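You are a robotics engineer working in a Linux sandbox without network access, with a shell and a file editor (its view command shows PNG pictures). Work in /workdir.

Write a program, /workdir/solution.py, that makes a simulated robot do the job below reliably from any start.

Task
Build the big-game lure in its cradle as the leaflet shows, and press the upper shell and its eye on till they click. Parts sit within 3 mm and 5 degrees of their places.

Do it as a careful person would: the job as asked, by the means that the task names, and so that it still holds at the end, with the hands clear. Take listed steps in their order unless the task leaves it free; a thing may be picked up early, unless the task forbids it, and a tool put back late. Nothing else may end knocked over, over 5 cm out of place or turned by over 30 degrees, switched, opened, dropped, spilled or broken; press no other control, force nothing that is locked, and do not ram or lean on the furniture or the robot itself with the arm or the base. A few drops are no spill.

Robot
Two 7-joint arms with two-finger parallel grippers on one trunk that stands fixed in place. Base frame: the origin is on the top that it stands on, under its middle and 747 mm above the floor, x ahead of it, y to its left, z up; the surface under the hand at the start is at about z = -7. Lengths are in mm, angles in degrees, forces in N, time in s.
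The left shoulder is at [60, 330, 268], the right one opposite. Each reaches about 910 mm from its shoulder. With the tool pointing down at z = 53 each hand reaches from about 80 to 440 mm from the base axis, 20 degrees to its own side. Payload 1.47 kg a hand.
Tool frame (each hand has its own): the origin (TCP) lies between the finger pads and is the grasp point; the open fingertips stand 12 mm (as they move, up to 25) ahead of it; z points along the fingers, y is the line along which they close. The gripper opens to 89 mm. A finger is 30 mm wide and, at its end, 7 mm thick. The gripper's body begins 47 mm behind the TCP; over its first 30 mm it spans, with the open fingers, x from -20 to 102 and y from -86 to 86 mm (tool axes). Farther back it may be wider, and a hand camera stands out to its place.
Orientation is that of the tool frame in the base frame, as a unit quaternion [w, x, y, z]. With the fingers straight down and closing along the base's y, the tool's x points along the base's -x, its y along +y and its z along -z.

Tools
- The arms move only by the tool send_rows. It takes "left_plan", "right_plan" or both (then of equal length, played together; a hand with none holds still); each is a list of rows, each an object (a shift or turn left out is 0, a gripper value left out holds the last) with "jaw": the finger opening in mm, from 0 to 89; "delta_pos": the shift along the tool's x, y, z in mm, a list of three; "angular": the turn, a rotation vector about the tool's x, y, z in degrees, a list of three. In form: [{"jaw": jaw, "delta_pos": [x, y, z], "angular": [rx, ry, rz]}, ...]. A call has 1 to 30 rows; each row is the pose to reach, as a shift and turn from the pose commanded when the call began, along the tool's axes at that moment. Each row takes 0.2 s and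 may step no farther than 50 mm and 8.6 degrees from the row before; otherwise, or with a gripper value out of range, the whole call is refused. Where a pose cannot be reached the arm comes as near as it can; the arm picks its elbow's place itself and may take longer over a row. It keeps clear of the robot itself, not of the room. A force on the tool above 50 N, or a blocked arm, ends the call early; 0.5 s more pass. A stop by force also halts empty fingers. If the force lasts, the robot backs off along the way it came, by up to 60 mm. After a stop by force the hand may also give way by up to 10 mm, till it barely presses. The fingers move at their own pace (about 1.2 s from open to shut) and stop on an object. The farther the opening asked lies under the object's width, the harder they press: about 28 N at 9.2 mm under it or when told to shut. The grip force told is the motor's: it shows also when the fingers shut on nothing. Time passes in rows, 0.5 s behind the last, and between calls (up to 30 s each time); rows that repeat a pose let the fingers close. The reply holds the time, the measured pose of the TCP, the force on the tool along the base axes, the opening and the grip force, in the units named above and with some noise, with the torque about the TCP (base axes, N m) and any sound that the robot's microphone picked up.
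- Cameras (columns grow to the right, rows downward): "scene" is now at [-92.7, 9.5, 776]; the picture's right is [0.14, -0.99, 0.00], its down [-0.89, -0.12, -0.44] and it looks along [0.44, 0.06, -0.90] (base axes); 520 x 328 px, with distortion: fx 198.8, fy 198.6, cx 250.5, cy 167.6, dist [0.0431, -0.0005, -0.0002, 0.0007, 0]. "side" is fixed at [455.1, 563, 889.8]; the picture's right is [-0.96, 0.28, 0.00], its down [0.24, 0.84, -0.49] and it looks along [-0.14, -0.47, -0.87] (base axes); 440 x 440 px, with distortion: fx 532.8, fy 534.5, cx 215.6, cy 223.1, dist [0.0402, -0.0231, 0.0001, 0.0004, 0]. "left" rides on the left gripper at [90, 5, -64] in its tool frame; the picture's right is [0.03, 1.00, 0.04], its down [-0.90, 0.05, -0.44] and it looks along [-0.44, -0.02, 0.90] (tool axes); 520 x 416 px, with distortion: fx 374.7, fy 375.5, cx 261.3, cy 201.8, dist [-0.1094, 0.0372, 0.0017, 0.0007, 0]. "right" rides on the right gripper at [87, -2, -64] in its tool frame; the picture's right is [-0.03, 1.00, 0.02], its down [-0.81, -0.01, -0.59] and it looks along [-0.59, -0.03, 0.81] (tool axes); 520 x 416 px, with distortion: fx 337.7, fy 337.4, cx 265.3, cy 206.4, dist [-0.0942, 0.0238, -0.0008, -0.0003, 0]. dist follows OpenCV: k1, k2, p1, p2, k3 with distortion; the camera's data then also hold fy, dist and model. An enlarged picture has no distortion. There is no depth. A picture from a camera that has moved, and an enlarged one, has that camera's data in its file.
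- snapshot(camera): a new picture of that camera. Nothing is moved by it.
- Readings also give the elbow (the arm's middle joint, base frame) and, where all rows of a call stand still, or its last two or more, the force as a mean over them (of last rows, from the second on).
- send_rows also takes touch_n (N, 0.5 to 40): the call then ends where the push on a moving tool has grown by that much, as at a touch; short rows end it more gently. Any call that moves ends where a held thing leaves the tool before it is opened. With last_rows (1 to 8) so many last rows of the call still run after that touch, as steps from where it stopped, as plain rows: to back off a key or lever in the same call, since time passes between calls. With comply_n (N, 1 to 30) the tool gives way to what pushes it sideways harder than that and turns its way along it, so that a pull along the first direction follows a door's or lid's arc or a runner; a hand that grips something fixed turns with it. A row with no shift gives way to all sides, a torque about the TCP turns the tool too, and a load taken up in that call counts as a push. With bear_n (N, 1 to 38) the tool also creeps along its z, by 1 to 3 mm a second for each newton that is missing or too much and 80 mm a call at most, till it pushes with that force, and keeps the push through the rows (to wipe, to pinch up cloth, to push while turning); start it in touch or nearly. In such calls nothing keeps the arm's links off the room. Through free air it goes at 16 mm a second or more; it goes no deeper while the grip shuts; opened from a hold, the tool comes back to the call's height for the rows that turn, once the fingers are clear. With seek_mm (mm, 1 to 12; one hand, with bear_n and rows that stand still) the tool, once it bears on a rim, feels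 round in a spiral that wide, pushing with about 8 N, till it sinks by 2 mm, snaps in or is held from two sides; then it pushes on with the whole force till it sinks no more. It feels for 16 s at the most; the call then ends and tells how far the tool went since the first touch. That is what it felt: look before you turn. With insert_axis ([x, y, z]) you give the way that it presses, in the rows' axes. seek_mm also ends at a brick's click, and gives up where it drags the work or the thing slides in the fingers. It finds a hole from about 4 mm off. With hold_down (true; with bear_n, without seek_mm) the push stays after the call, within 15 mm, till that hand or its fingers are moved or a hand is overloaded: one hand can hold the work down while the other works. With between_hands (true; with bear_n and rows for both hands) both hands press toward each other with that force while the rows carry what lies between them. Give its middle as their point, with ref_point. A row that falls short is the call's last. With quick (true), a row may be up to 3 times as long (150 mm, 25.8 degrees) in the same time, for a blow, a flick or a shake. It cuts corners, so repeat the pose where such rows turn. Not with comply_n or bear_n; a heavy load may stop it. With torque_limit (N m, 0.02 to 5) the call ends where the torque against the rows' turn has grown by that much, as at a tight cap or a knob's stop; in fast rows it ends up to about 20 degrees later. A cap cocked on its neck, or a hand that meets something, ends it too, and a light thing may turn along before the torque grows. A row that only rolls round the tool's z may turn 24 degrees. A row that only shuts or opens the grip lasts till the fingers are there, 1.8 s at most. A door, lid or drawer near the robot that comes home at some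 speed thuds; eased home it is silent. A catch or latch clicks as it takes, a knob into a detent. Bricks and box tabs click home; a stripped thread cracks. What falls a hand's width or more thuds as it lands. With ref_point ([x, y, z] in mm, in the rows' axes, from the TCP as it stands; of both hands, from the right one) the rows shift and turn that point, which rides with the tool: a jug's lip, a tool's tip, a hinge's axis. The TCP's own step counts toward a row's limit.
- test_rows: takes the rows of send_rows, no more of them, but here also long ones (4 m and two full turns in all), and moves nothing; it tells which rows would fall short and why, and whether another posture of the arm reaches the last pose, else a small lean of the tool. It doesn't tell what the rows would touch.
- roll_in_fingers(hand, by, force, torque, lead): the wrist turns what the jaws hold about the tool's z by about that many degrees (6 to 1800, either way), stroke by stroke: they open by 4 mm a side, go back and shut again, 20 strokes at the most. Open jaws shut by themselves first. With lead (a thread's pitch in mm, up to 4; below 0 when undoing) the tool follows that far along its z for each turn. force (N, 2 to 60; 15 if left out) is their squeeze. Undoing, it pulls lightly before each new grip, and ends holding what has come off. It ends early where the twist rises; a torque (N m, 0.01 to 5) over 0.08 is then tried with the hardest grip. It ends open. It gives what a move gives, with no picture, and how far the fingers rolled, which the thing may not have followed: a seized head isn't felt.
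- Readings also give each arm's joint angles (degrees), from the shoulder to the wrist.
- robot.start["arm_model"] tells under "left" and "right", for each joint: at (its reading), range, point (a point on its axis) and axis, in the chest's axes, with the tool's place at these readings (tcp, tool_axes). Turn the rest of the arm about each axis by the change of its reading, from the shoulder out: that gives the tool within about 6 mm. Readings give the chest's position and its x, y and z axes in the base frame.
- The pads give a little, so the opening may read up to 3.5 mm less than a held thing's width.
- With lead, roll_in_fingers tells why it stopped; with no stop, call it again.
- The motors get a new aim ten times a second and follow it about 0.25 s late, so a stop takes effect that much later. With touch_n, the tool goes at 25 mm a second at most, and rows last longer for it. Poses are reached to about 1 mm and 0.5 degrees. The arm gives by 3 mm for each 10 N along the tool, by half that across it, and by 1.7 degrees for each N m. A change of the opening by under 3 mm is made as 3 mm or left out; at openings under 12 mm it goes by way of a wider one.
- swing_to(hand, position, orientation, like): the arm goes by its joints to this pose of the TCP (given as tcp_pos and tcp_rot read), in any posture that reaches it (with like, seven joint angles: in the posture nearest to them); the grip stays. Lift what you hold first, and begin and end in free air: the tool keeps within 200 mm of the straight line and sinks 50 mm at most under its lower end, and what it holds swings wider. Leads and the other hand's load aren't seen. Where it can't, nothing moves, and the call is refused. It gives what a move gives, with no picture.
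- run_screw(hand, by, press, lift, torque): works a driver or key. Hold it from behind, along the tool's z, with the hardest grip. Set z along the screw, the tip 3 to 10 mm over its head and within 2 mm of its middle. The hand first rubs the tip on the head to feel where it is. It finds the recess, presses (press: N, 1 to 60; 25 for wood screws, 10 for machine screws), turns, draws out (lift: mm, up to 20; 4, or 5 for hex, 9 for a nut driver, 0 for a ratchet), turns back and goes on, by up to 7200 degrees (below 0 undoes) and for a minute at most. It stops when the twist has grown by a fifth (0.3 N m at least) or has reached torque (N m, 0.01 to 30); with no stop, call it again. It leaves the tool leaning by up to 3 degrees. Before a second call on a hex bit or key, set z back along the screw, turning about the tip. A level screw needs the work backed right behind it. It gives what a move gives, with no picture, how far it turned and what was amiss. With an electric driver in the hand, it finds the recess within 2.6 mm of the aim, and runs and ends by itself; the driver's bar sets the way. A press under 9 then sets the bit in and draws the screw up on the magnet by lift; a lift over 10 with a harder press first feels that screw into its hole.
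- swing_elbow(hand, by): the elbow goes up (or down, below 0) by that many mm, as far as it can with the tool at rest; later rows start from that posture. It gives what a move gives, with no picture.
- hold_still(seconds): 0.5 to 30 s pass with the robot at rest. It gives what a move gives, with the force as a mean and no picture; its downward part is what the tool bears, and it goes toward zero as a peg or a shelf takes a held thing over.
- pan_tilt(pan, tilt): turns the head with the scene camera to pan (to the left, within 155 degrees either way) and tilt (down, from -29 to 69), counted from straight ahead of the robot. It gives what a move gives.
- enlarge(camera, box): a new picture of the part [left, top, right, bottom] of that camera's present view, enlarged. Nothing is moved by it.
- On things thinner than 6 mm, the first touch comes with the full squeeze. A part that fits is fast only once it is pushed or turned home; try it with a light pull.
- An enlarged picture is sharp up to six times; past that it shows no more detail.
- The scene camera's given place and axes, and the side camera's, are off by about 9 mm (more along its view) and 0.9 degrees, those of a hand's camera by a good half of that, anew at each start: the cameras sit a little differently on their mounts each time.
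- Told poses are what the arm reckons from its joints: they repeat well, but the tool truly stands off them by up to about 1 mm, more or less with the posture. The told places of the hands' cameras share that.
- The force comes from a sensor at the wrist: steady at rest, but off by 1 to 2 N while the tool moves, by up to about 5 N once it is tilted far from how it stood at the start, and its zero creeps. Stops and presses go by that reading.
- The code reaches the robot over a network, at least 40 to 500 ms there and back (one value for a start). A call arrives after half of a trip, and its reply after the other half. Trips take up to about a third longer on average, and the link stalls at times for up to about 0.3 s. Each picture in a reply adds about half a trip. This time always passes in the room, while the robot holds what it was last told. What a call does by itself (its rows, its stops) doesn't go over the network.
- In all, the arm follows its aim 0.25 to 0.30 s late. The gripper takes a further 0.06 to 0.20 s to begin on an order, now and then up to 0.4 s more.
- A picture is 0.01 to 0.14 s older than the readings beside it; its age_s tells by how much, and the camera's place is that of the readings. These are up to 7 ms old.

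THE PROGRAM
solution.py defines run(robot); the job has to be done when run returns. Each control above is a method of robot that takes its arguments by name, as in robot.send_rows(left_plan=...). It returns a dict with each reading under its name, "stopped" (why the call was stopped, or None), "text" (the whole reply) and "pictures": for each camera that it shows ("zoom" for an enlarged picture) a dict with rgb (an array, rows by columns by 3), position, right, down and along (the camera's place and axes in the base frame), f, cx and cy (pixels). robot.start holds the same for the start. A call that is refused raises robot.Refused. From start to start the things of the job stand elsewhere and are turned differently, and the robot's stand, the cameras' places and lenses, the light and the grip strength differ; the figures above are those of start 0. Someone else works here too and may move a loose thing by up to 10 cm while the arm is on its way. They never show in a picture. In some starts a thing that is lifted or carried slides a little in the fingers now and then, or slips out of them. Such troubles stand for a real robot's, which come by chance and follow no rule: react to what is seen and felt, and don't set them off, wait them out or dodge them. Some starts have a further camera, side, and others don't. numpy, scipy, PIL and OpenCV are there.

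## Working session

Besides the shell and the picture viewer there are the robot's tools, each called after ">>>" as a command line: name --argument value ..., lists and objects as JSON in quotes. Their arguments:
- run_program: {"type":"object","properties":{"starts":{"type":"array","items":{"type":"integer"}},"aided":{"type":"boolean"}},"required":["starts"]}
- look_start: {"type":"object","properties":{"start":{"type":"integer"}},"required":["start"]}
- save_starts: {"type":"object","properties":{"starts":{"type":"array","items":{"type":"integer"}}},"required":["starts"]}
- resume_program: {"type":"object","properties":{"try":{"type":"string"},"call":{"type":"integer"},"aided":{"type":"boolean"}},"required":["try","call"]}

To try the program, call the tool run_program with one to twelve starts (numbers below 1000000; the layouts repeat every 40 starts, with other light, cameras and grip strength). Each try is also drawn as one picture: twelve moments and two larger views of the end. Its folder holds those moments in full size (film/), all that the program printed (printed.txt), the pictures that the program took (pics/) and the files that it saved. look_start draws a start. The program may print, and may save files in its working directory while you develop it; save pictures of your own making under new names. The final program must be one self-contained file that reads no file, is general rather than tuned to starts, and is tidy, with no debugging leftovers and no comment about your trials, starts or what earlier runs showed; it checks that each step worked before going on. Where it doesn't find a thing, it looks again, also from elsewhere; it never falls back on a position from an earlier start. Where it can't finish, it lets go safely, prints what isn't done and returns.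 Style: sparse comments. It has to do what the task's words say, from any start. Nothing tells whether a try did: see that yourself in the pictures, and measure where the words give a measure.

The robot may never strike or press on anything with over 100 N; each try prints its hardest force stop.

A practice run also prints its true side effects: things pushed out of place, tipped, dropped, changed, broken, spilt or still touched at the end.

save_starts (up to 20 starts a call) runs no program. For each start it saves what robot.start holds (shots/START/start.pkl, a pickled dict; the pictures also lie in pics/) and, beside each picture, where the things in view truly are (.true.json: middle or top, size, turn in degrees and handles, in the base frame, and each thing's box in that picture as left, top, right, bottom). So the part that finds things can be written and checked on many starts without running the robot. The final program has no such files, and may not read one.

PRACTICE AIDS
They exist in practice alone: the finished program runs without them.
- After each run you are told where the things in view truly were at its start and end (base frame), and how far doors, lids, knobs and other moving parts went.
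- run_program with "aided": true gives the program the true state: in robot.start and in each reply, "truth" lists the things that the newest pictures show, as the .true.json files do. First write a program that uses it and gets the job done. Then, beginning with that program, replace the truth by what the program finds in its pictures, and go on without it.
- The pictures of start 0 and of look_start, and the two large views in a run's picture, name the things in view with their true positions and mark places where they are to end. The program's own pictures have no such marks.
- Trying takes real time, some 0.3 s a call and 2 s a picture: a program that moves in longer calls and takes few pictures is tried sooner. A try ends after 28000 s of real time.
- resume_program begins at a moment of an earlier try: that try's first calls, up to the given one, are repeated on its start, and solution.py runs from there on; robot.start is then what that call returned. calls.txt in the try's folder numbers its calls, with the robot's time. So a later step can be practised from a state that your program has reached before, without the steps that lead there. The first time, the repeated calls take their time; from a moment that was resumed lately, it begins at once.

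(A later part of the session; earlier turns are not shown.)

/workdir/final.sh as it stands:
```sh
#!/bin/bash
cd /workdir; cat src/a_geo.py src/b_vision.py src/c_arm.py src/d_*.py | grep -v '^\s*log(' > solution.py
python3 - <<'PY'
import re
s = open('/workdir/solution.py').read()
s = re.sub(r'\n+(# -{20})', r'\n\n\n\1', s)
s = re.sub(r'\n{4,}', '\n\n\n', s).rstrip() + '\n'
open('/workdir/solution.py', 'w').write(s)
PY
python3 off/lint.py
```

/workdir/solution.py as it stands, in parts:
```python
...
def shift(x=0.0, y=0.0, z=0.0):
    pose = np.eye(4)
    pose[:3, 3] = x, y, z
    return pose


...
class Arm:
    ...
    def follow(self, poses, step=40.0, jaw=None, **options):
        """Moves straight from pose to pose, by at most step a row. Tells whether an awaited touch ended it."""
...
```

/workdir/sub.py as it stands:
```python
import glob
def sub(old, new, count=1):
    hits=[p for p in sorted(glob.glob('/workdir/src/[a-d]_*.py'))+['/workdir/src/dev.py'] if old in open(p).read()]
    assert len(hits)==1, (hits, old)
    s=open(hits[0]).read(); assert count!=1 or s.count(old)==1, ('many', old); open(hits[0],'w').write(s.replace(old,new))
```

>>> run_program --starts '[1027,1028,1029,1031,1033,1034,1036,1038]'

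```text
start 1027: the program ran to its end; ended at 944 s after 650 calls; force stops 0; side effects: none; picture: runs/029_start1027/film.png
truly, at the start (base frame, mm): lure cradle middle [247.0, 35.0, 16.0], turned 175.0 degrees; lower lure shell middle [200.0, 345.0, 22.0], turned 100.0 degrees; brass weight middle [362.0, -349.0, 22.0], turned 165.0 degrees; brass weight middle [284.0, -240.0, 22.0], turned -126.0 degrees; brass weight middle [392.0, -332.0, 22.0], turned -65.0 degrees; lure rattle middle [340.0, -303.0, 22.0], turned -129.0 degrees; lure rattle middle [337.0, -258.0, 22.0], turned -47.0 degrees; hook hanger middle [223.0, -218.0, 12.0], turned -70.0 degrees; hook hanger middle [234.0, -326.0, 12.0], turned 99.0 degrees; hook hanger middle [283.0, -184.0, 21.0], turned 152.0 degrees; diving lip middle [378.0, -308.0, 26.0], turned -83.0 degrees; upper lure shell middle [296.0, 344.0, 20.0], turned 112.0 degrees; lure eye middle [277.0, -350.0, 20.0], turned -83.0 degrees; orange t-shirt middle [417.0, -540.0, 31.0], its own corners (two of the hem, then the upper outer ends) [[431.0, -618.0, 1.0], [414.0, -547.0, 0.0], [510.0, -480.0, 0.0], [347.0, -603.0, 0.0]], the middle of its top edge [430.0, -454.0, 4.0], 21% lying open; lure leaflet middle [535.0, 136.0, 132.0], turned -84.0 degrees; lure fittings board middle [319.0, -262.0, 9.0], turned -83.0 degrees
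truly, at the end (base frame, mm): lure cradle middle [247.0, 35.0, 16.0], turned 175.0 degrees; lower lure shell middle [245.0, 27.0, 34.0], turned 175.0 degrees; brass weight middle [274.0, 36.0, 38.0], turned 127.0 degrees; brass weight middle [299.0, 30.0, 38.0], turned -122.0 degrees; brass weight middle [249.0, 40.0, 38.0], turned 49.0 degrees; lure rattle middle [229.0, 15.0, 38.0], turned -60.0 degrees; lure rattle middle [197.0, 21.0, 38.0], turned -41.0 degrees; hook hanger middle [354.0, 17.0, 37.0], turned -7.0 degrees; hook hanger middle [217.0, 56.0, 37.0], turned 85.0 degrees; hook hanger middle [136.0, 37.0, 37.0], turned 177.0 degrees; diving lip middle [161.0, 62.0, 39.0], turned 126.0 degrees; upper lure shell middle [245.0, 27.0, 50.0], turned 175.0 degrees; lure eye middle [159.0, 31.0, 62.0], turned 158.0 degrees; lure body board middle [257.0, 338.0, 4.0], turned -86.0 degrees; orange t-shirt middle [417.0, -540.0, 31.0], its own corners (two of the hem, then the upper outer ends) [[431.0, -618.0, 1.0], [414.0, -547.0, 0.0], [510.0, -480.0, 0.0], [347.0, -603.0, 0.0]], the middle of its top edge [430.0, -454.0, 4.0], 21% lying open; folded orange t-shirt middle [142.0, -558.0, 30.0], turned -82.0 degrees
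Trying again: the part slipped out of the fingers.
The lure is built.

start 1028: the program ran to its end; ended at 853 s after 578 calls; force stops 0; side effects: none; picture: runs/029_start1028/film.png
truly, at the start (base frame, mm): lure cradle middle [281.0, -13.0, 9.0], turned -153.0 degrees; lower lure shell middle [206.0, 325.0, 15.0], turned 87.0 degrees; brass weight middle [263.0, -141.0, 6.0], turned 30.0 degrees; brass weight middle [335.0, -229.0, 14.0], turned -134.0 degrees; brass weight middle [335.0, -182.0, 14.0], turned 160.0 degrees; lure rattle middle [373.0, -167.0, 14.0], turned 79.0 degrees; lure rattle middle [299.0, -135.0, 6.0], turned -73.0 degrees; hook hanger middle [340.0, -286.0, 13.0], turned 130.0 degrees; hook hanger middle [372.0, -120.0, 5.0], turned 60.0 degrees; hook hanger middle [335.0, -352.0, 5.0], turned -127.0 degrees; diving lip middle [378.0, -286.0, 18.0], turned -83.0 degrees; upper lure shell middle [330.0, 323.0, 13.0], turned 39.0 degrees; lure eye middle [275.0, -324.0, 12.0], turned -83.0 degrees; orange t-shirt middle [430.0, -512.0, 24.0], its own corners (two of the hem, then the upper outer ends) [[445.0, -590.0, -6.0], [426.0, -520.0, -6.0], [521.0, -451.0, -7.0], [361.0, -577.0, -7.0]], the middle of its top edge [441.0, -427.0, -3.0], 21% lying open; lure leaflet middle [583.0, 67.0, 125.0], turned -86.0 degrees; lure fittings board middle [323.0, -242.0, 2.0], turned -83.0 degrees
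truly, at the end (base frame, mm): lure cradle middle [281.0, -13.0, 9.0], turned -153.0 degrees; lower lure shell middle [284.0, -20.0, 27.0], turned -153.0 degrees; brass weight middle [281.0, -7.0, 30.0], turned 2.0 degrees; brass weight middle [304.0, 3.0, 30.0], turned -137.0 degrees; brass weight middle [328.0, 11.0, 30.0], turned 169.0 degrees; lure rattle middle [248.0, -50.0, 30.0], turned 86.0 degrees; lure rattle middle [278.0, -38.0, 30.0], turned -53.0 degrees; hook hanger middle [246.0, -10.0, 29.0], turned 119.0 degrees; hook hanger middle [189.0, -68.0, 29.0], turned -153.0 degrees; hook hanger middle [379.0, 29.0, 29.0], turned 27.0 degrees; diving lip middle [198.0, -34.0, 31.0], turned 156.0 degrees; upper lure shell middle [284.0, -20.0, 42.0], turned -153.0 degrees; lure eye middle [211.0, -61.0, 53.0], turned 173.0 degrees; folded orange t-shirt middle [155.0, -536.0, 24.0], turned -81.0 degrees; lure body board middle [244.0, 321.0, -3.0], turned -78.0 degrees; orange t-shirt middle [430.0, -512.0, 24.0], its own corners (two of the hem, then the upper outer ends) [[445.0, -590.0, -6.0], [426.0, -520.0, -6.0], [521.0, -451.0, -7.0], [361.0, -577.0, -7.0]], the middle of its top edge [441.0, -427.0, -3.0], 21% lying open
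The lure is built.

start 1029: the program ran to its end; ended at 743 s after 561 calls; force stops 0; side effects: none; picture: runs/029_start1029/film.png
truly, at the start (base frame, mm): lure cradle middle [330.0, 30.0, 13.0], turned -89.0 degrees; lower lure shell middle [222.0, 339.0, 19.0], turned 97.0 degrees; brass weight middle [365.0, -334.0, 19.0], turned 20.0 degrees; brass weight middle [431.0, -247.0, 19.0], turned 81.0 degrees; brass weight middle [412.0, -352.0, 11.0], turned -114.0 degrees; lure rattle middle [379.0, -161.0, 22.0], turned -164.0 degrees; lure rattle middle [421.0, -155.0, 11.0], turned 96.0 degrees; hook hanger middle [339.0, -157.0, 18.0], turned -131.0 degrees; hook hanger middle [305.0, -220.0, 18.0], turned 29.0 degrees; hook hanger middle [253.0, -238.0, 18.0], turned 175.0 degrees; diving lip middle [399.0, -292.0, 22.0], turned -77.0 degrees; upper lure shell middle [308.0, 329.0, 17.0], turned 112.0 degrees; lure eye middle [305.0, -335.0, 18.0], turned 95.0 degrees; lure leaflet middle [564.0, 123.0, 131.0], turned -81.0 degrees; lure fittings board middle [345.0, -242.0, 8.0], turned -78.0 degrees; orange t-shirt middle [435.0, -523.0, 30.0], its own corners (two of the hem, then the upper outer ends) [[447.0, -601.0, 0.0], [432.0, -530.0, 0.0], [529.0, -465.0, 0.0], [364.0, -584.0, 0.0]], the middle of its top edge [450.0, -438.0, 4.0], 21% lying open
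truly, at the end (base frame, mm): lure cradle middle [330.0, 30.0, 13.0], turned -89.0 degrees; lower lure shell middle [337.0, 30.0, 29.0], turned -88.0 degrees; brass weight middle [328.0, 76.0, 32.0], turned 80.0 degrees; brass weight middle [325.0, 31.0, 32.0], turned 148.0 degrees; brass weight middle [326.0, 53.0, 32.0], turned -30.0 degrees; lure rattle middle [349.0, 17.0, 32.0], turned 148.0 degrees; lure rattle middle [347.0, -11.0, 32.0], turned 164.0 degrees; hook hanger middle [315.0, 3.0, 31.0], turned -179.0 degrees; hook hanger middle [340.0, -64.0, 31.0], turned -89.0 degrees; hook hanger middle [334.0, 124.0, 31.0], turned 91.0 degrees; diving lip middle [316.0, -45.0, 33.0], turned -138.0 degrees; upper lure shell middle [337.0, 30.0, 43.0], turned -88.0 degrees; lure eye middle [342.0, -44.0, 52.0], turned 144.0 degrees; folded orange t-shirt middle [159.0, -535.0, 30.0], turned -84.0 degrees; lure body board middle [288.0, 332.0, 3.0], turned -80.0 degrees; folded orange t-shirt middle [169.0, -530.0, 9.0], turned -86.0 degrees
The lure is built.

start 1031: the program ran to its end; ended at 817 s after 626 calls; force stops 0; side effects: none; picture: runs/029_start1031/film.png
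truly, at the start (base frame, mm): lure cradle middle [226.0, -94.0, 11.0], turned 157.0 degrees; lower lure shell middle [247.0, 195.0, 16.0], turned 83.0 degrees; brass weight middle [245.0, -376.0, 18.0], turned 64.0 degrees; brass weight middle [177.0, -236.0, 8.0], turned 175.0 degrees; brass weight middle [311.0, -264.0, 18.0], turned -169.0 degrees; lure rattle middle [279.0, -313.0, 18.0], turned -34.0 degrees; lure rattle middle [159.0, -293.0, 18.0], turned -125.0 degrees; hook hanger middle [243.0, -308.0, 17.0], turned 172.0 degrees; hook hanger middle [243.0, -337.0, 17.0], turned 134.0 degrees; hook hanger middle [215.0, -424.0, 17.0], turned 44.0 degrees; diving lip middle [277.0, -410.0, 22.0], turned -97.0 degrees; upper lure shell middle [317.0, 143.0, 15.0], turned 70.0 degrees; lure eye middle [160.0, -423.0, 18.0], turned -97.0 degrees; lure leaflet middle [563.0, 8.0, 129.0], turned -113.0 degrees; folded orange t-shirt middle [-28.0, -576.0, 27.0], turned -100.0 degrees; orange t-shirt middle [240.0, -639.0, 28.0], its own corners (two of the hem, then the upper outer ends) [[230.0, -717.0, -3.0], [235.0, -645.0, -3.0], [346.0, -609.0, -3.0], [155.0, -678.0, -3.0]], the middle of its top edge [278.0, -561.0, 1.0], 21% lying open
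truly, at the end (base frame, mm): lure cradle middle [226.0, -94.0, 11.0], turned 157.0 degrees; lower lure shell middle [223.0, -101.0, 26.0], turned 158.0 degrees; brass weight middle [249.0, -101.0, 30.0], turned -133.0 degrees; brass weight middle [229.0, -91.0, 30.0], turned 144.0 degrees; brass weight middle [268.0, -112.0, 30.0], turned -135.0 degrees; lure rattle middle [206.0, -107.0, 30.0], turned 92.0 degrees; lure rattle middle [181.0, -94.0, 30.0], turned -138.0 degrees; hook hanger middle [135.0, -66.0, 29.0], turned 157.0 degrees; hook hanger middle [207.0, -71.0, 29.0], turned 66.0 degrees; hook hanger middle [311.0, -136.0, 29.0], turned -22.0 degrees; diving lip middle [163.0, -50.0, 30.0], turned 107.0 degrees; upper lure shell middle [223.0, -101.0, 40.0], turned 158.0 degrees; lure eye middle [153.0, -76.0, 50.0], turned 138.0 degrees; lure fittings board middle [225.0, -353.0, 6.0], turned -97.0 degrees; lure body board middle [296.0, 215.0, 0.0], turned -97.0 degrees; orange t-shirt middle [240.0, -639.0, 28.0], its own corners (two of the hem, then the upper outer ends) [[230.0, -717.0, -3.0], [235.0, -645.0, -3.0], [346.0, -609.0, -3.0], [155.0, -678.0, -3.0]], the middle of its top edge [278.0, -561.0, 1.0], 21% lying open
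The lure is built.

start 1033: the program ran to its end; ended at 909 s after 631 calls; force stops 0; side effects: none; picture: runs/029_start1033/film.png
truly, at the start (base frame, mm): lure cradle middle [293.0, -31.0, 12.0], turned -92.0 degrees; lower lure shell middle [373.0, 260.0, 17.0], turned -109.0 degrees; brass weight middle [335.0, -303.0, 18.0], turned -18.0 degrees; brass weight middle [318.0, -216.0, 2.0], turned -165.0 degrees; brass weight middle [206.0, -341.0, 18.0], turned 136.0 degrees; lure rattle middle [321.0, -440.0, 18.0], turned -168.0 degrees; lure rattle middle [309.0, -346.0, 18.0], turned 12.0 degrees; hook hanger middle [221.0, -236.0, 17.0], turned -10.0 degrees; hook hanger middle [242.0, -340.0, 17.0], turned -56.0 degrees; hook hanger middle [270.0, -415.0, 17.0], turned 149.0 degrees; diving lip middle [314.0, -396.0, 22.0], turned -97.0 degrees; upper lure shell middle [302.0, 315.0, 15.0], turned -124.0 degrees; lure eye middle [195.0, -413.0, 18.0], turned -95.0 degrees; lure leaflet middle [572.0, -37.0, 129.0], turned -92.0 degrees; lure fittings board middle [260.0, -339.0, 6.0], turned -95.0 degrees; orange t-shirt middle [292.0, -625.0, 28.0], its own corners (two of the hem, then the upper outer ends) [[288.0, -704.0, -3.0], [287.0, -631.0, -3.0], [395.0, -586.0, -3.0], [210.0, -671.0, -3.0]], the middle of its top edge [322.0, -544.0, 1.0], 21% lying open
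truly, at the end (base frame, mm): lure cradle middle [293.0, -31.0, 12.0], turned -92.0 degrees; lower lure shell middle [302.0, -31.0, 28.0], turned -92.0 degrees; brass weight middle [297.0, 18.0, 31.0], turned 38.0 degrees; brass weight middle [290.0, -29.0, 31.0], turned -151.0 degrees; brass weight middle [293.0, -5.0, 31.0], turned -160.0 degrees; lure rattle middle [310.0, -73.0, 31.0], turned -46.0 degrees; lure rattle middle [314.0, -45.0, 31.0], turned 49.0 degrees; hook hanger middle [277.0, -57.0, 30.0], turned 178.0 degrees; hook hanger middle [305.0, 68.0, 30.0], turned 89.0 degrees; hook hanger middle [299.0, -129.0, 30.0], turned -92.0 degrees; diving lip middle [275.0, -107.0, 32.0], turned -142.0 degrees; upper lure shell middle [302.0, -31.0, 42.0], turned -92.0 degrees; lure eye middle [302.0, -109.0, 52.0], turned -63.0 degrees; orange t-shirt middle [292.0, -625.0, 28.0], its own corners (two of the hem, then the upper outer ends) [[288.0, -704.0, -3.0], [287.0, -631.0, -3.0], [395.0, -586.0, -3.0], [210.0, -671.0, -3.0]], the middle of its top edge [322.0, -544.0, 1.0], 21% lying open; lure body board middle [334.0, 294.0, 1.0], turned -108.0 degrees; lure fittings board middle [260.0, -339.0, 6.0], turned -95.0 degrees
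Trying again: the weight is not where it was.
The lure is built.

start 1034: the program ran to its end; ended at 814 s after 611 calls; force stops 0; side effects: none; picture: runs/029_start1034/film.png
truly, at the start (base frame, mm): lure cradle middle [307.0, 104.0, 16.0], turned 15.0 degrees; lower lure shell middle [203.0, 458.0, 22.0], turned -86.0 degrees; brass weight middle [257.0, -109.0, 13.0], turned 50.0 degrees; brass weight middle [277.0, -298.0, 22.0], turned -68.0 degrees; brass weight middle [444.0, -257.0, 13.0], turned -177.0 degrees; lure rattle middle [462.0, -290.0, 8.0], turned 97.0 degrees; lure rattle middle [431.0, -136.0, 13.0], turned 178.0 degrees; hook hanger middle [311.0, -154.0, 21.0], turned -44.0 degrees; hook hanger middle [316.0, -102.0, 12.0], turned 167.0 degrees; hook hanger middle [390.0, -153.0, 21.0], turned 8.0 degrees; diving lip middle [413.0, -235.0, 26.0], turned -78.0 degrees; upper lure shell middle [340.0, 473.0, 20.0], turned -93.0 degrees; lure eye middle [299.0, -288.0, 20.0], turned -84.0 degrees; lure fittings board middle [346.0, -208.0, 10.0], turned -84.0 degrees; orange t-shirt middle [457.0, -470.0, 32.0], its own corners (two of the hem, then the upper outer ends) [[472.0, -548.0, 1.0], [453.0, -478.0, 1.0], [548.0, -408.0, 1.0], [388.0, -534.0, 1.0]], the middle of its top edge [468.0, -384.0, 5.0], 21% lying open; lure leaflet middle [597.0, 184.0, 133.0], turned -79.0 degrees
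truly, at the end (base frame, mm): lure cradle middle [307.0, 104.0, 16.0], turned 15.0 degrees; lower lure shell middle [306.0, 112.0, 33.0], turned 15.0 degrees; brass weight middle [259.0, 92.0, 36.0], turned 69.0 degrees; brass weight middle [307.0, 100.0, 36.0], turned -79.0 degrees; brass weight middle [284.0, 95.0, 36.0], turned 177.0 degrees; lure rattle middle [347.0, 133.0, 36.0], turned 16.0 degrees; lure rattle middle [317.0, 128.0, 36.0], turned -149.0 degrees; hook hanger middle [406.0, 138.0, 35.0], turned 15.0 degrees; hook hanger middle [207.0, 86.0, 35.0], turned -165.0 degrees; hook hanger middle [340.0, 95.0, 35.0], turned -76.0 degrees; diving lip middle [392.0, 107.0, 37.0], turned -36.0 degrees; upper lure shell middle [306.0, 112.0, 48.0], turned 15.0 degrees; lure eye middle [384.0, 135.0, 59.0], turned -29.0 degrees; folded orange t-shirt middle [182.0, -494.0, 31.0], turned -81.0 degrees; lure body board middle [278.0, 426.0, 4.0], turned -91.0 degrees; folded orange t-shirt middle [191.0, -488.0, 10.0], turned -84.0 degrees
The lure is built.

start 1036: the program ran to its end; ended at 941 s after 611 calls; force stops 0; side effects: none; picture: runs/029_start1036/film.png
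truly, at the start (base frame, mm): lure cradle middle [252.0, -48.0, 9.0], turned -11.0 degrees; lower lure shell middle [300.0, 244.0, 14.0], turned -97.0 degrees; brass weight middle [264.0, -183.0, 16.0], turned -71.0 degrees; brass weight middle [199.0, -175.0, 6.0], turned -149.0 degrees; brass weight middle [278.0, -238.0, 16.0], turned -122.0 degrees; lure rattle middle [350.0, -347.0, 16.0], turned 40.0 degrees; lure rattle middle [290.0, -356.0, 16.0], turned 11.0 degrees; hook hanger middle [317.0, -246.0, 15.0], turned -27.0 degrees; hook hanger middle [261.0, -290.0, 15.0], turned -170.0 degrees; hook hanger middle [320.0, -181.0, 15.0], turned 59.0 degrees; diving lip middle [313.0, -341.0, 20.0], turned -84.0 degrees; upper lure shell middle [421.0, 244.0, 12.0], turned -66.0 degrees; lure eye middle [213.0, -349.0, 15.0], turned -97.0 degrees; orange t-shirt middle [310.0, -567.0, 25.0], its own corners (two of the hem, then the upper outer ends) [[305.0, -646.0, -6.0], [305.0, -573.0, -6.0], [414.0, -530.0, -6.0], [227.0, -612.0, -6.0]], the middle of its top edge [342.0, -487.0, -2.0], 21% lying open; lure leaflet middle [587.0, 11.0, 126.0], turned -90.0 degrees; lure fittings board middle [279.0, -279.0, 3.0], turned -97.0 degrees
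truly, at the end (base frame, mm): lure cradle middle [252.0, -48.0, 9.0], turned -11.0 degrees; lower lure shell middle [255.0, -39.0, 26.0], turned -11.0 degrees; brass weight middle [204.0, -37.0, 30.0], turned -46.0 degrees; brass weight middle [250.0, -52.0, 30.0], turned -162.0 degrees; brass weight middle [227.0, -45.0, 30.0], turned -166.0 degrees; lure rattle middle [271.0, -30.0, 30.0], turned 98.0 degrees; lure rattle middle [301.0, -38.0, 30.0], turned 5.0 degrees; hook hanger middle [278.0, -69.0, 29.0], turned -100.0 degrees; hook hanger middle [153.0, -20.0, 29.0], turned 170.0 degrees; hook hanger middle [356.0, -59.0, 29.0], turned -11.0 degrees; diving lip middle [330.0, -81.0, 30.0], turned -62.0 degrees; upper lure shell middle [255.0, -39.0, 41.0], turned -11.0 degrees; lure eye middle [335.0, -52.0, 52.0], turned -100.0 degrees; orange t-shirt middle [310.0, -567.0, 25.0], its own corners (two of the hem, then the upper outer ends) [[305.0, -646.0, -6.0], [305.0, -573.0, -6.0], [414.0, -530.0, -6.0], [227.0, -612.0, -6.0]], the middle of its top edge [342.0, -487.0, -2.0], 21% lying open; lure body board middle [366.0, 235.0, -3.0], turned -86.0 degrees; lure fittings board middle [279.0, -279.0, 3.0], turned -97.0 degrees
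Trying again: the part slipped out of the fingers.
The lure is built.

start 1038: the program ran to its end; ended at 1155 s after 780 calls; force stops 0; side effects: none; picture: runs/029_start1038/film.png
truly, at the start (base frame, mm): lure cradle middle [300.0, 41.0, 14.0], turned 12.0 degrees; lower lure shell middle [378.0, 378.0, 20.0], turned -99.0 degrees; brass weight middle [384.0, -170.0, 20.0], turned -93.0 degrees; brass weight middle [269.0, -221.0, 20.0], turned -98.0 degrees; brass weight middle [229.0, -212.0, 11.0], turned -88.0 degrees; lure rattle middle [208.0, -147.0, 6.0], turned -89.0 degrees; lure rattle middle [257.0, -381.0, 11.0], turned 2.0 degrees; hook hanger middle [395.0, -262.0, 19.0], turned -30.0 degrees; hook hanger middle [397.0, -378.0, 10.0], turned -134.0 degrees; hook hanger middle [277.0, -283.0, 19.0], turned 173.0 degrees; diving lip middle [382.0, -307.0, 24.0], turned -87.0 degrees; upper lure shell middle [292.0, 354.0, 18.0], turned -105.0 degrees; lure eye middle [271.0, -339.0, 19.0], turned -87.0 degrees; lure leaflet middle [592.0, 132.0, 131.0], turned -89.0 degrees; orange t-shirt middle [397.0, -551.0, 30.0], its own corners (two of the hem, then the upper outer ends) [[404.0, -630.0, 0.0], [393.0, -558.0, 0.0], [494.0, -499.0, -1.0], [322.0, -608.0, -1.0]], the middle of its top edge [417.0, -467.0, 3.0], 21% lying open; lure fittings board middle [323.0, -262.0, 8.0], turned -87.0 degrees
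truly, at the end (base frame, mm): lure cradle middle [300.0, 41.0, 14.0], turned 12.0 degrees; lower lure shell middle [298.0, 49.0, 30.0], turned 12.0 degrees; brass weight middle [252.0, 33.0, 33.0], turned -63.0 degrees; brass weight middle [276.0, 35.0, 33.0], turned -124.0 degrees; brass weight middle [299.0, 37.0, 33.0], turned -122.0 degrees; lure rattle middle [339.0, 67.0, 33.0], turned -110.0 degrees; lure rattle middle [310.0, 64.0, 33.0], turned -127.0 degrees; hook hanger middle [330.0, 31.0, 32.0], turned -79.0 degrees; hook hanger middle [395.0, 69.0, 32.0], turned 12.0 degrees; hook hanger middle [202.0, 30.0, 32.0], turned -168.0 degrees; diving lip middle [381.0, 41.0, 34.0], turned -38.0 degrees; upper lure shell middle [298.0, 49.0, 45.0], turned 12.0 degrees; lure eye middle [374.0, 68.0, 55.0], turned 121.0 degrees; orange t-shirt middle [397.0, -551.0, 30.0], its own corners (two of the hem, then the upper outer ends) [[404.0, -630.0, 0.0], [393.0, -558.0, 0.0], [494.0, -499.0, -1.0], [322.0, -608.0, -1.0]], the middle of its top edge [417.0, -467.0, 3.0], 21% lying open; lure body board middle [318.0, 318.0, 3.0], turned -92.0 degrees; folded orange t-shirt middle [121.0, -545.0, 29.0], turned -87.0 degrees
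Trying again: the part slipped out of the fingers.
Trying again: the part slipped out of the fingers.
Trying again: the upper shell does not go in.
The lure is built.
```

```bash
cd /workdir; for d in runs/029_start*; do echo $d; grep -E "OFF|drag" $d/log.txt | cut -c1-130; done
```

```text
runs/029_start1027
937 OFF 0.84 [0.75 -1.02 18.32|-0.0 0.0 0.3]
runs/029_start1028
812 OFF 0.82 [-0.95 -0.88 17.80|-0.0 0.0 -0.2]
823   drag from [284.70 -20.80 73.70|-179.8 0.1 117.1] [-0.6 -0.1  1.1]
826   drag to [284.80 -20.60 73.50|-179.9 0.1 117.1] [-0.7 -1.1  6.5]
829 OFF 0.80 [-0.93 -0.92 17.80|-0.0 0.0 -0.2]
840   drag from [284.90 -20.10 73.50|180.0 0.3 117.3] [-0.4 -0.4  0.7]
842   drag to [284.90 -20.10 73.30|179.7 0.1 117.5] [-0.3 -0.9  6.5]
846 OFF 0.81 [-0.48 -0.92 17.80|-0.0 0.0 -0.3]
runs/029_start1029
695 OFF 0.82 [-1.29 0.34 15.73|0.0 0.0 0.2]
704   drag from [340.00 31.70 72.90|179.9 0.1 1.9] [-0.1 -0.9  1.2]
706   drag to [340.10 31.80 72.70|179.9 0.1 1.9] [-2.2 -1.7  7. ]
710 OFF 0.82 [-1.00 0.19 15.73|0.0 0.0 0.2]
718   drag from [339.70 31.80 73.20|179.9 -0.1 1.8] [-0.4 -0.7  0.8]
721   drag to [339.80 31.90 72.90|180.0 -0.1 1.9] [-2.  -1.7  6.8]
725 OFF 0.81 [-1.06 0.51 15.73|0.0 0.0 0.4]
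734   drag from [340.60 31.60 73.00|-179.8 -0.0 1.8] [-0.2 -0.4  0.9]
736   drag to [340.70 31.60 72.80|-179.7 -0.1 1.8] [-1.9  0.5  5.9]
runs/029_start1031
812 OFF 0.82 [0.15 -0.31 15.85|-0.0 -0.0 0.6]
runs/029_start1033
905 OFF 0.82 [-0.31 0.86 16.53|0.0 0.0 0.3]
runs/029_start1034
766 OFF 0.81 [1.24 0.67 17.16|-0.0 0.0 -0.7]
774   drag from [305.90 115.10 78.70|179.9 0.1 -75.7] [0.3 0.5 0.3]
777   drag to [306.10 114.80 78.50|179.9 0.1 -75.6] [-0.8  2.6  7.1]
780 OFF 0.82 [1.02 0.46 17.16|-0.0 0.0 -0.4]
790   drag from [306.20 114.70 78.80|179.9 0.1 -76.0] [0.2 0.4 0.4]
792   drag to [306.10 114.60 78.60|180.0 -0.3 -76.1] [-0.4  3.   6.9]
796 OFF 0.82 [1.09 -0.06 17.16|-0.0 0.0 -0.2]
805   drag from [306.10 114.00 78.70|-179.8 0.1 -76.1] [0.2 0.3 0.4]
808   drag to [306.20 113.70 78.50|-179.7 0.1 -76.0] [-0.7  2.5  7. ]
runs/029_start1036
886 OFF 0.83 [1.75 0.23 17.25|0.0 0.0 -0.1]
896   drag from [256.40 -39.00 71.90|179.9 -0.3 79.9] [-0.7  0.9  0.1]
900   drag to [256.00 -38.60 71.60|179.6 -0.3 79.7] [ 0.5 -1.2  7. ]
904 OFF 0.82 [0.95 0.69 17.25|0.0 0.0 -0.3]
914   drag from [254.40 -37.90 71.70|179.9 -0.1 79.2] [-0.5  0.7  0.7]
917   drag to [254.60 -37.60 71.50|179.7 -0.0 79.2] [-0.5 -2.3  7.7]
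921 OFF 0.83 [1.08 1.02 17.25|0.0 -0.0 -0.3]
932   drag from [255.40 -37.90 72.00|-179.9 0.1 78.9] [-0.7  1.   0.8]
935   drag to [255.40 -37.80 71.80|179.9 0.1 78.9] [-0.8 -1.8  8. ]
runs/029_start1038
1132 OFF 0.81 [1.79 0.40 16.54|-0.0 0.0 -0.5]
1143   drag from [299.00 51.20 75.10|179.9 0.1 -78.6] [ 0.5 -0.5  0.2]
1146   drag to [298.80 50.80 74.90|-179.8 0.1 -78.4] [1.6 1.3 5.7]
1150 OFF 0.80 [0.43 0.14 16.54|-0.0 0.0 -0.4]
```

```bash
cd /workdir && PYTHONPATH=. python3 - <<'EOF'
from sub import sub
sub('''            if abs(off) < 0.9:
''', '''            if abs(off) < 1:
''')
sub('''            pressed = shift(z=-3) @ self.arm.aim
            self.arm.follow([pressed, shift(*(-off * self.lure[:3, 0])) @ pressed], 0.5)
''', '''            # the arm gives by about a millimetre before the lure slides
            pressed, back = shift(z=-3) @ self.arm.aim, -(off + np.sign(off)) * self.lure[:3, 0]
            self.arm.follow([pressed, shift(*back) @ pressed], 0.5)
''')
EOF
./final.sh; python3 -c "import solution"; grep -n "def overview" -A50 solution.py; cp solution.py bak/solution_final_030.py; md5sum solution.py
```

```text
2166 lines; longest 120 ; over 120: []
unused globals {'run'}
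Solid unused []; Shape unused []; View unused []; Part unused []; Trouble unused []; Arm unused []; Room unused []; Bench unused []; Cornered unused []; Lost unused []; Job unused []; 
unused attrs set()
[(2116, 'print(f"Trying again: {trouble}.")'), (2156, 'print(f"Giving up: {trouble}.")'), (2161, 'print(f"Not done: {\', \'.join(undone)}." if undone else "The lure is built.")')]
2041:    def overview(self):
2042-        """A view of the whole lure from its side."""
2043-        self.use(self.arm_for(self.lure[:3, 3]))
2044-        view = self.look_from(around(self.lure[:3, 3], 130), 250,
2045-                              [heading(self.lure[:3, 0]) + 90 * k for k in (-1, 1)], tiles=2)
2046-        if not self.sight_work(view):
2047-            self.find_work()
2048-            raise Trouble("the lure is not where it was")
2049-        return view
2050-
2051-    def inspect(self):
2052-        """Before the lure is closed: looks whether all that is in it still sits in its place."""
2053-        view = self.overview()
2054-        for step in [step for step in self.built[1:] if self.seat_of(step, view) is None]:
2055-            self.built.remove(step)
2056-            self.check(step)
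2057-            self.built.append(step)
2058-
2059-    def off_centre(self):
2060-        """Looks how far the lure lies ahead of its place in the cradle."""
2061-        view = self.overview()
2062-        poses = [self.lure @ shift(x, 0, -SHELL_HEIGHT * self.scale) for x in (0, -2, 2)]
2063-        cradle, share = best_fit(self.shapes["cradle"], poses, [view], [2, 2, 0.01, 0.01, 0.01, 1],
2064-                                 blockers=solids_of(self.fixed_parts()[1:], True))
2065-        if share < 0.45:
2066-            raise Trouble("the cradle's pegs are not to be seen")
2067-        return (inv(cradle) @ self.lure)[0, 3]
2068-
2069-    def centre(self):
2070-        """Slides the closed lure, under the fingertips, to the middle of the play that the cradle's pegs leave it."""
2071-        for _ in range(3):
2072-            off = self.off_centre()
2073-            if abs(off) < 1:
2074-                return
2075-            self.touch(apply(self.lure, [0, 2, SHELL_HEIGHT * self.scale]) + UP, 5)
2076-            # the arm gives by about a millimetre before the lure slides
2077-            pressed, back = shift(z=-3) @ self.arm.aim, -(off + np.sign(off)) * self.lure[:3, 0]
2078-            self.arm.follow([pressed, shift(*back) @ pressed], 0.5)
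2079-            self.arm.follow([shift(z=25) @ self.raised(self.arm.aim)], 10)
2080-
2081-    # the whole
2082-
2083-    def places_back(self):
2084-        """Where the held part may go: where it came from, to the easiest free spots, or straight down."""
2085-        arm, held = self.arm, self.held
2086-        points = apply(self.origin, held.shape.cloud)
2087-        rest = shift(*-points.mean(0)[:2], -points[:, 2].min()) @ self.origin
2088-        grip, obstacles = Grip(0, inv(held.pose), arm.opening, rest, rest), self.obstacles(held)
2089-        spots = cheapest_first((self.pose_cost(arm, spot @ grip.tool, grip.width, obstacles, self.load()), spot)
2090-                               for spot in self.free_places(held, grip))
2091-        below = shift(z=self.table - lowest(arm.pose, self.load())) @ arm.pose @ held.pose
ac2db81bc0ea64175bde6cf55a8a51d8  solution.py
```

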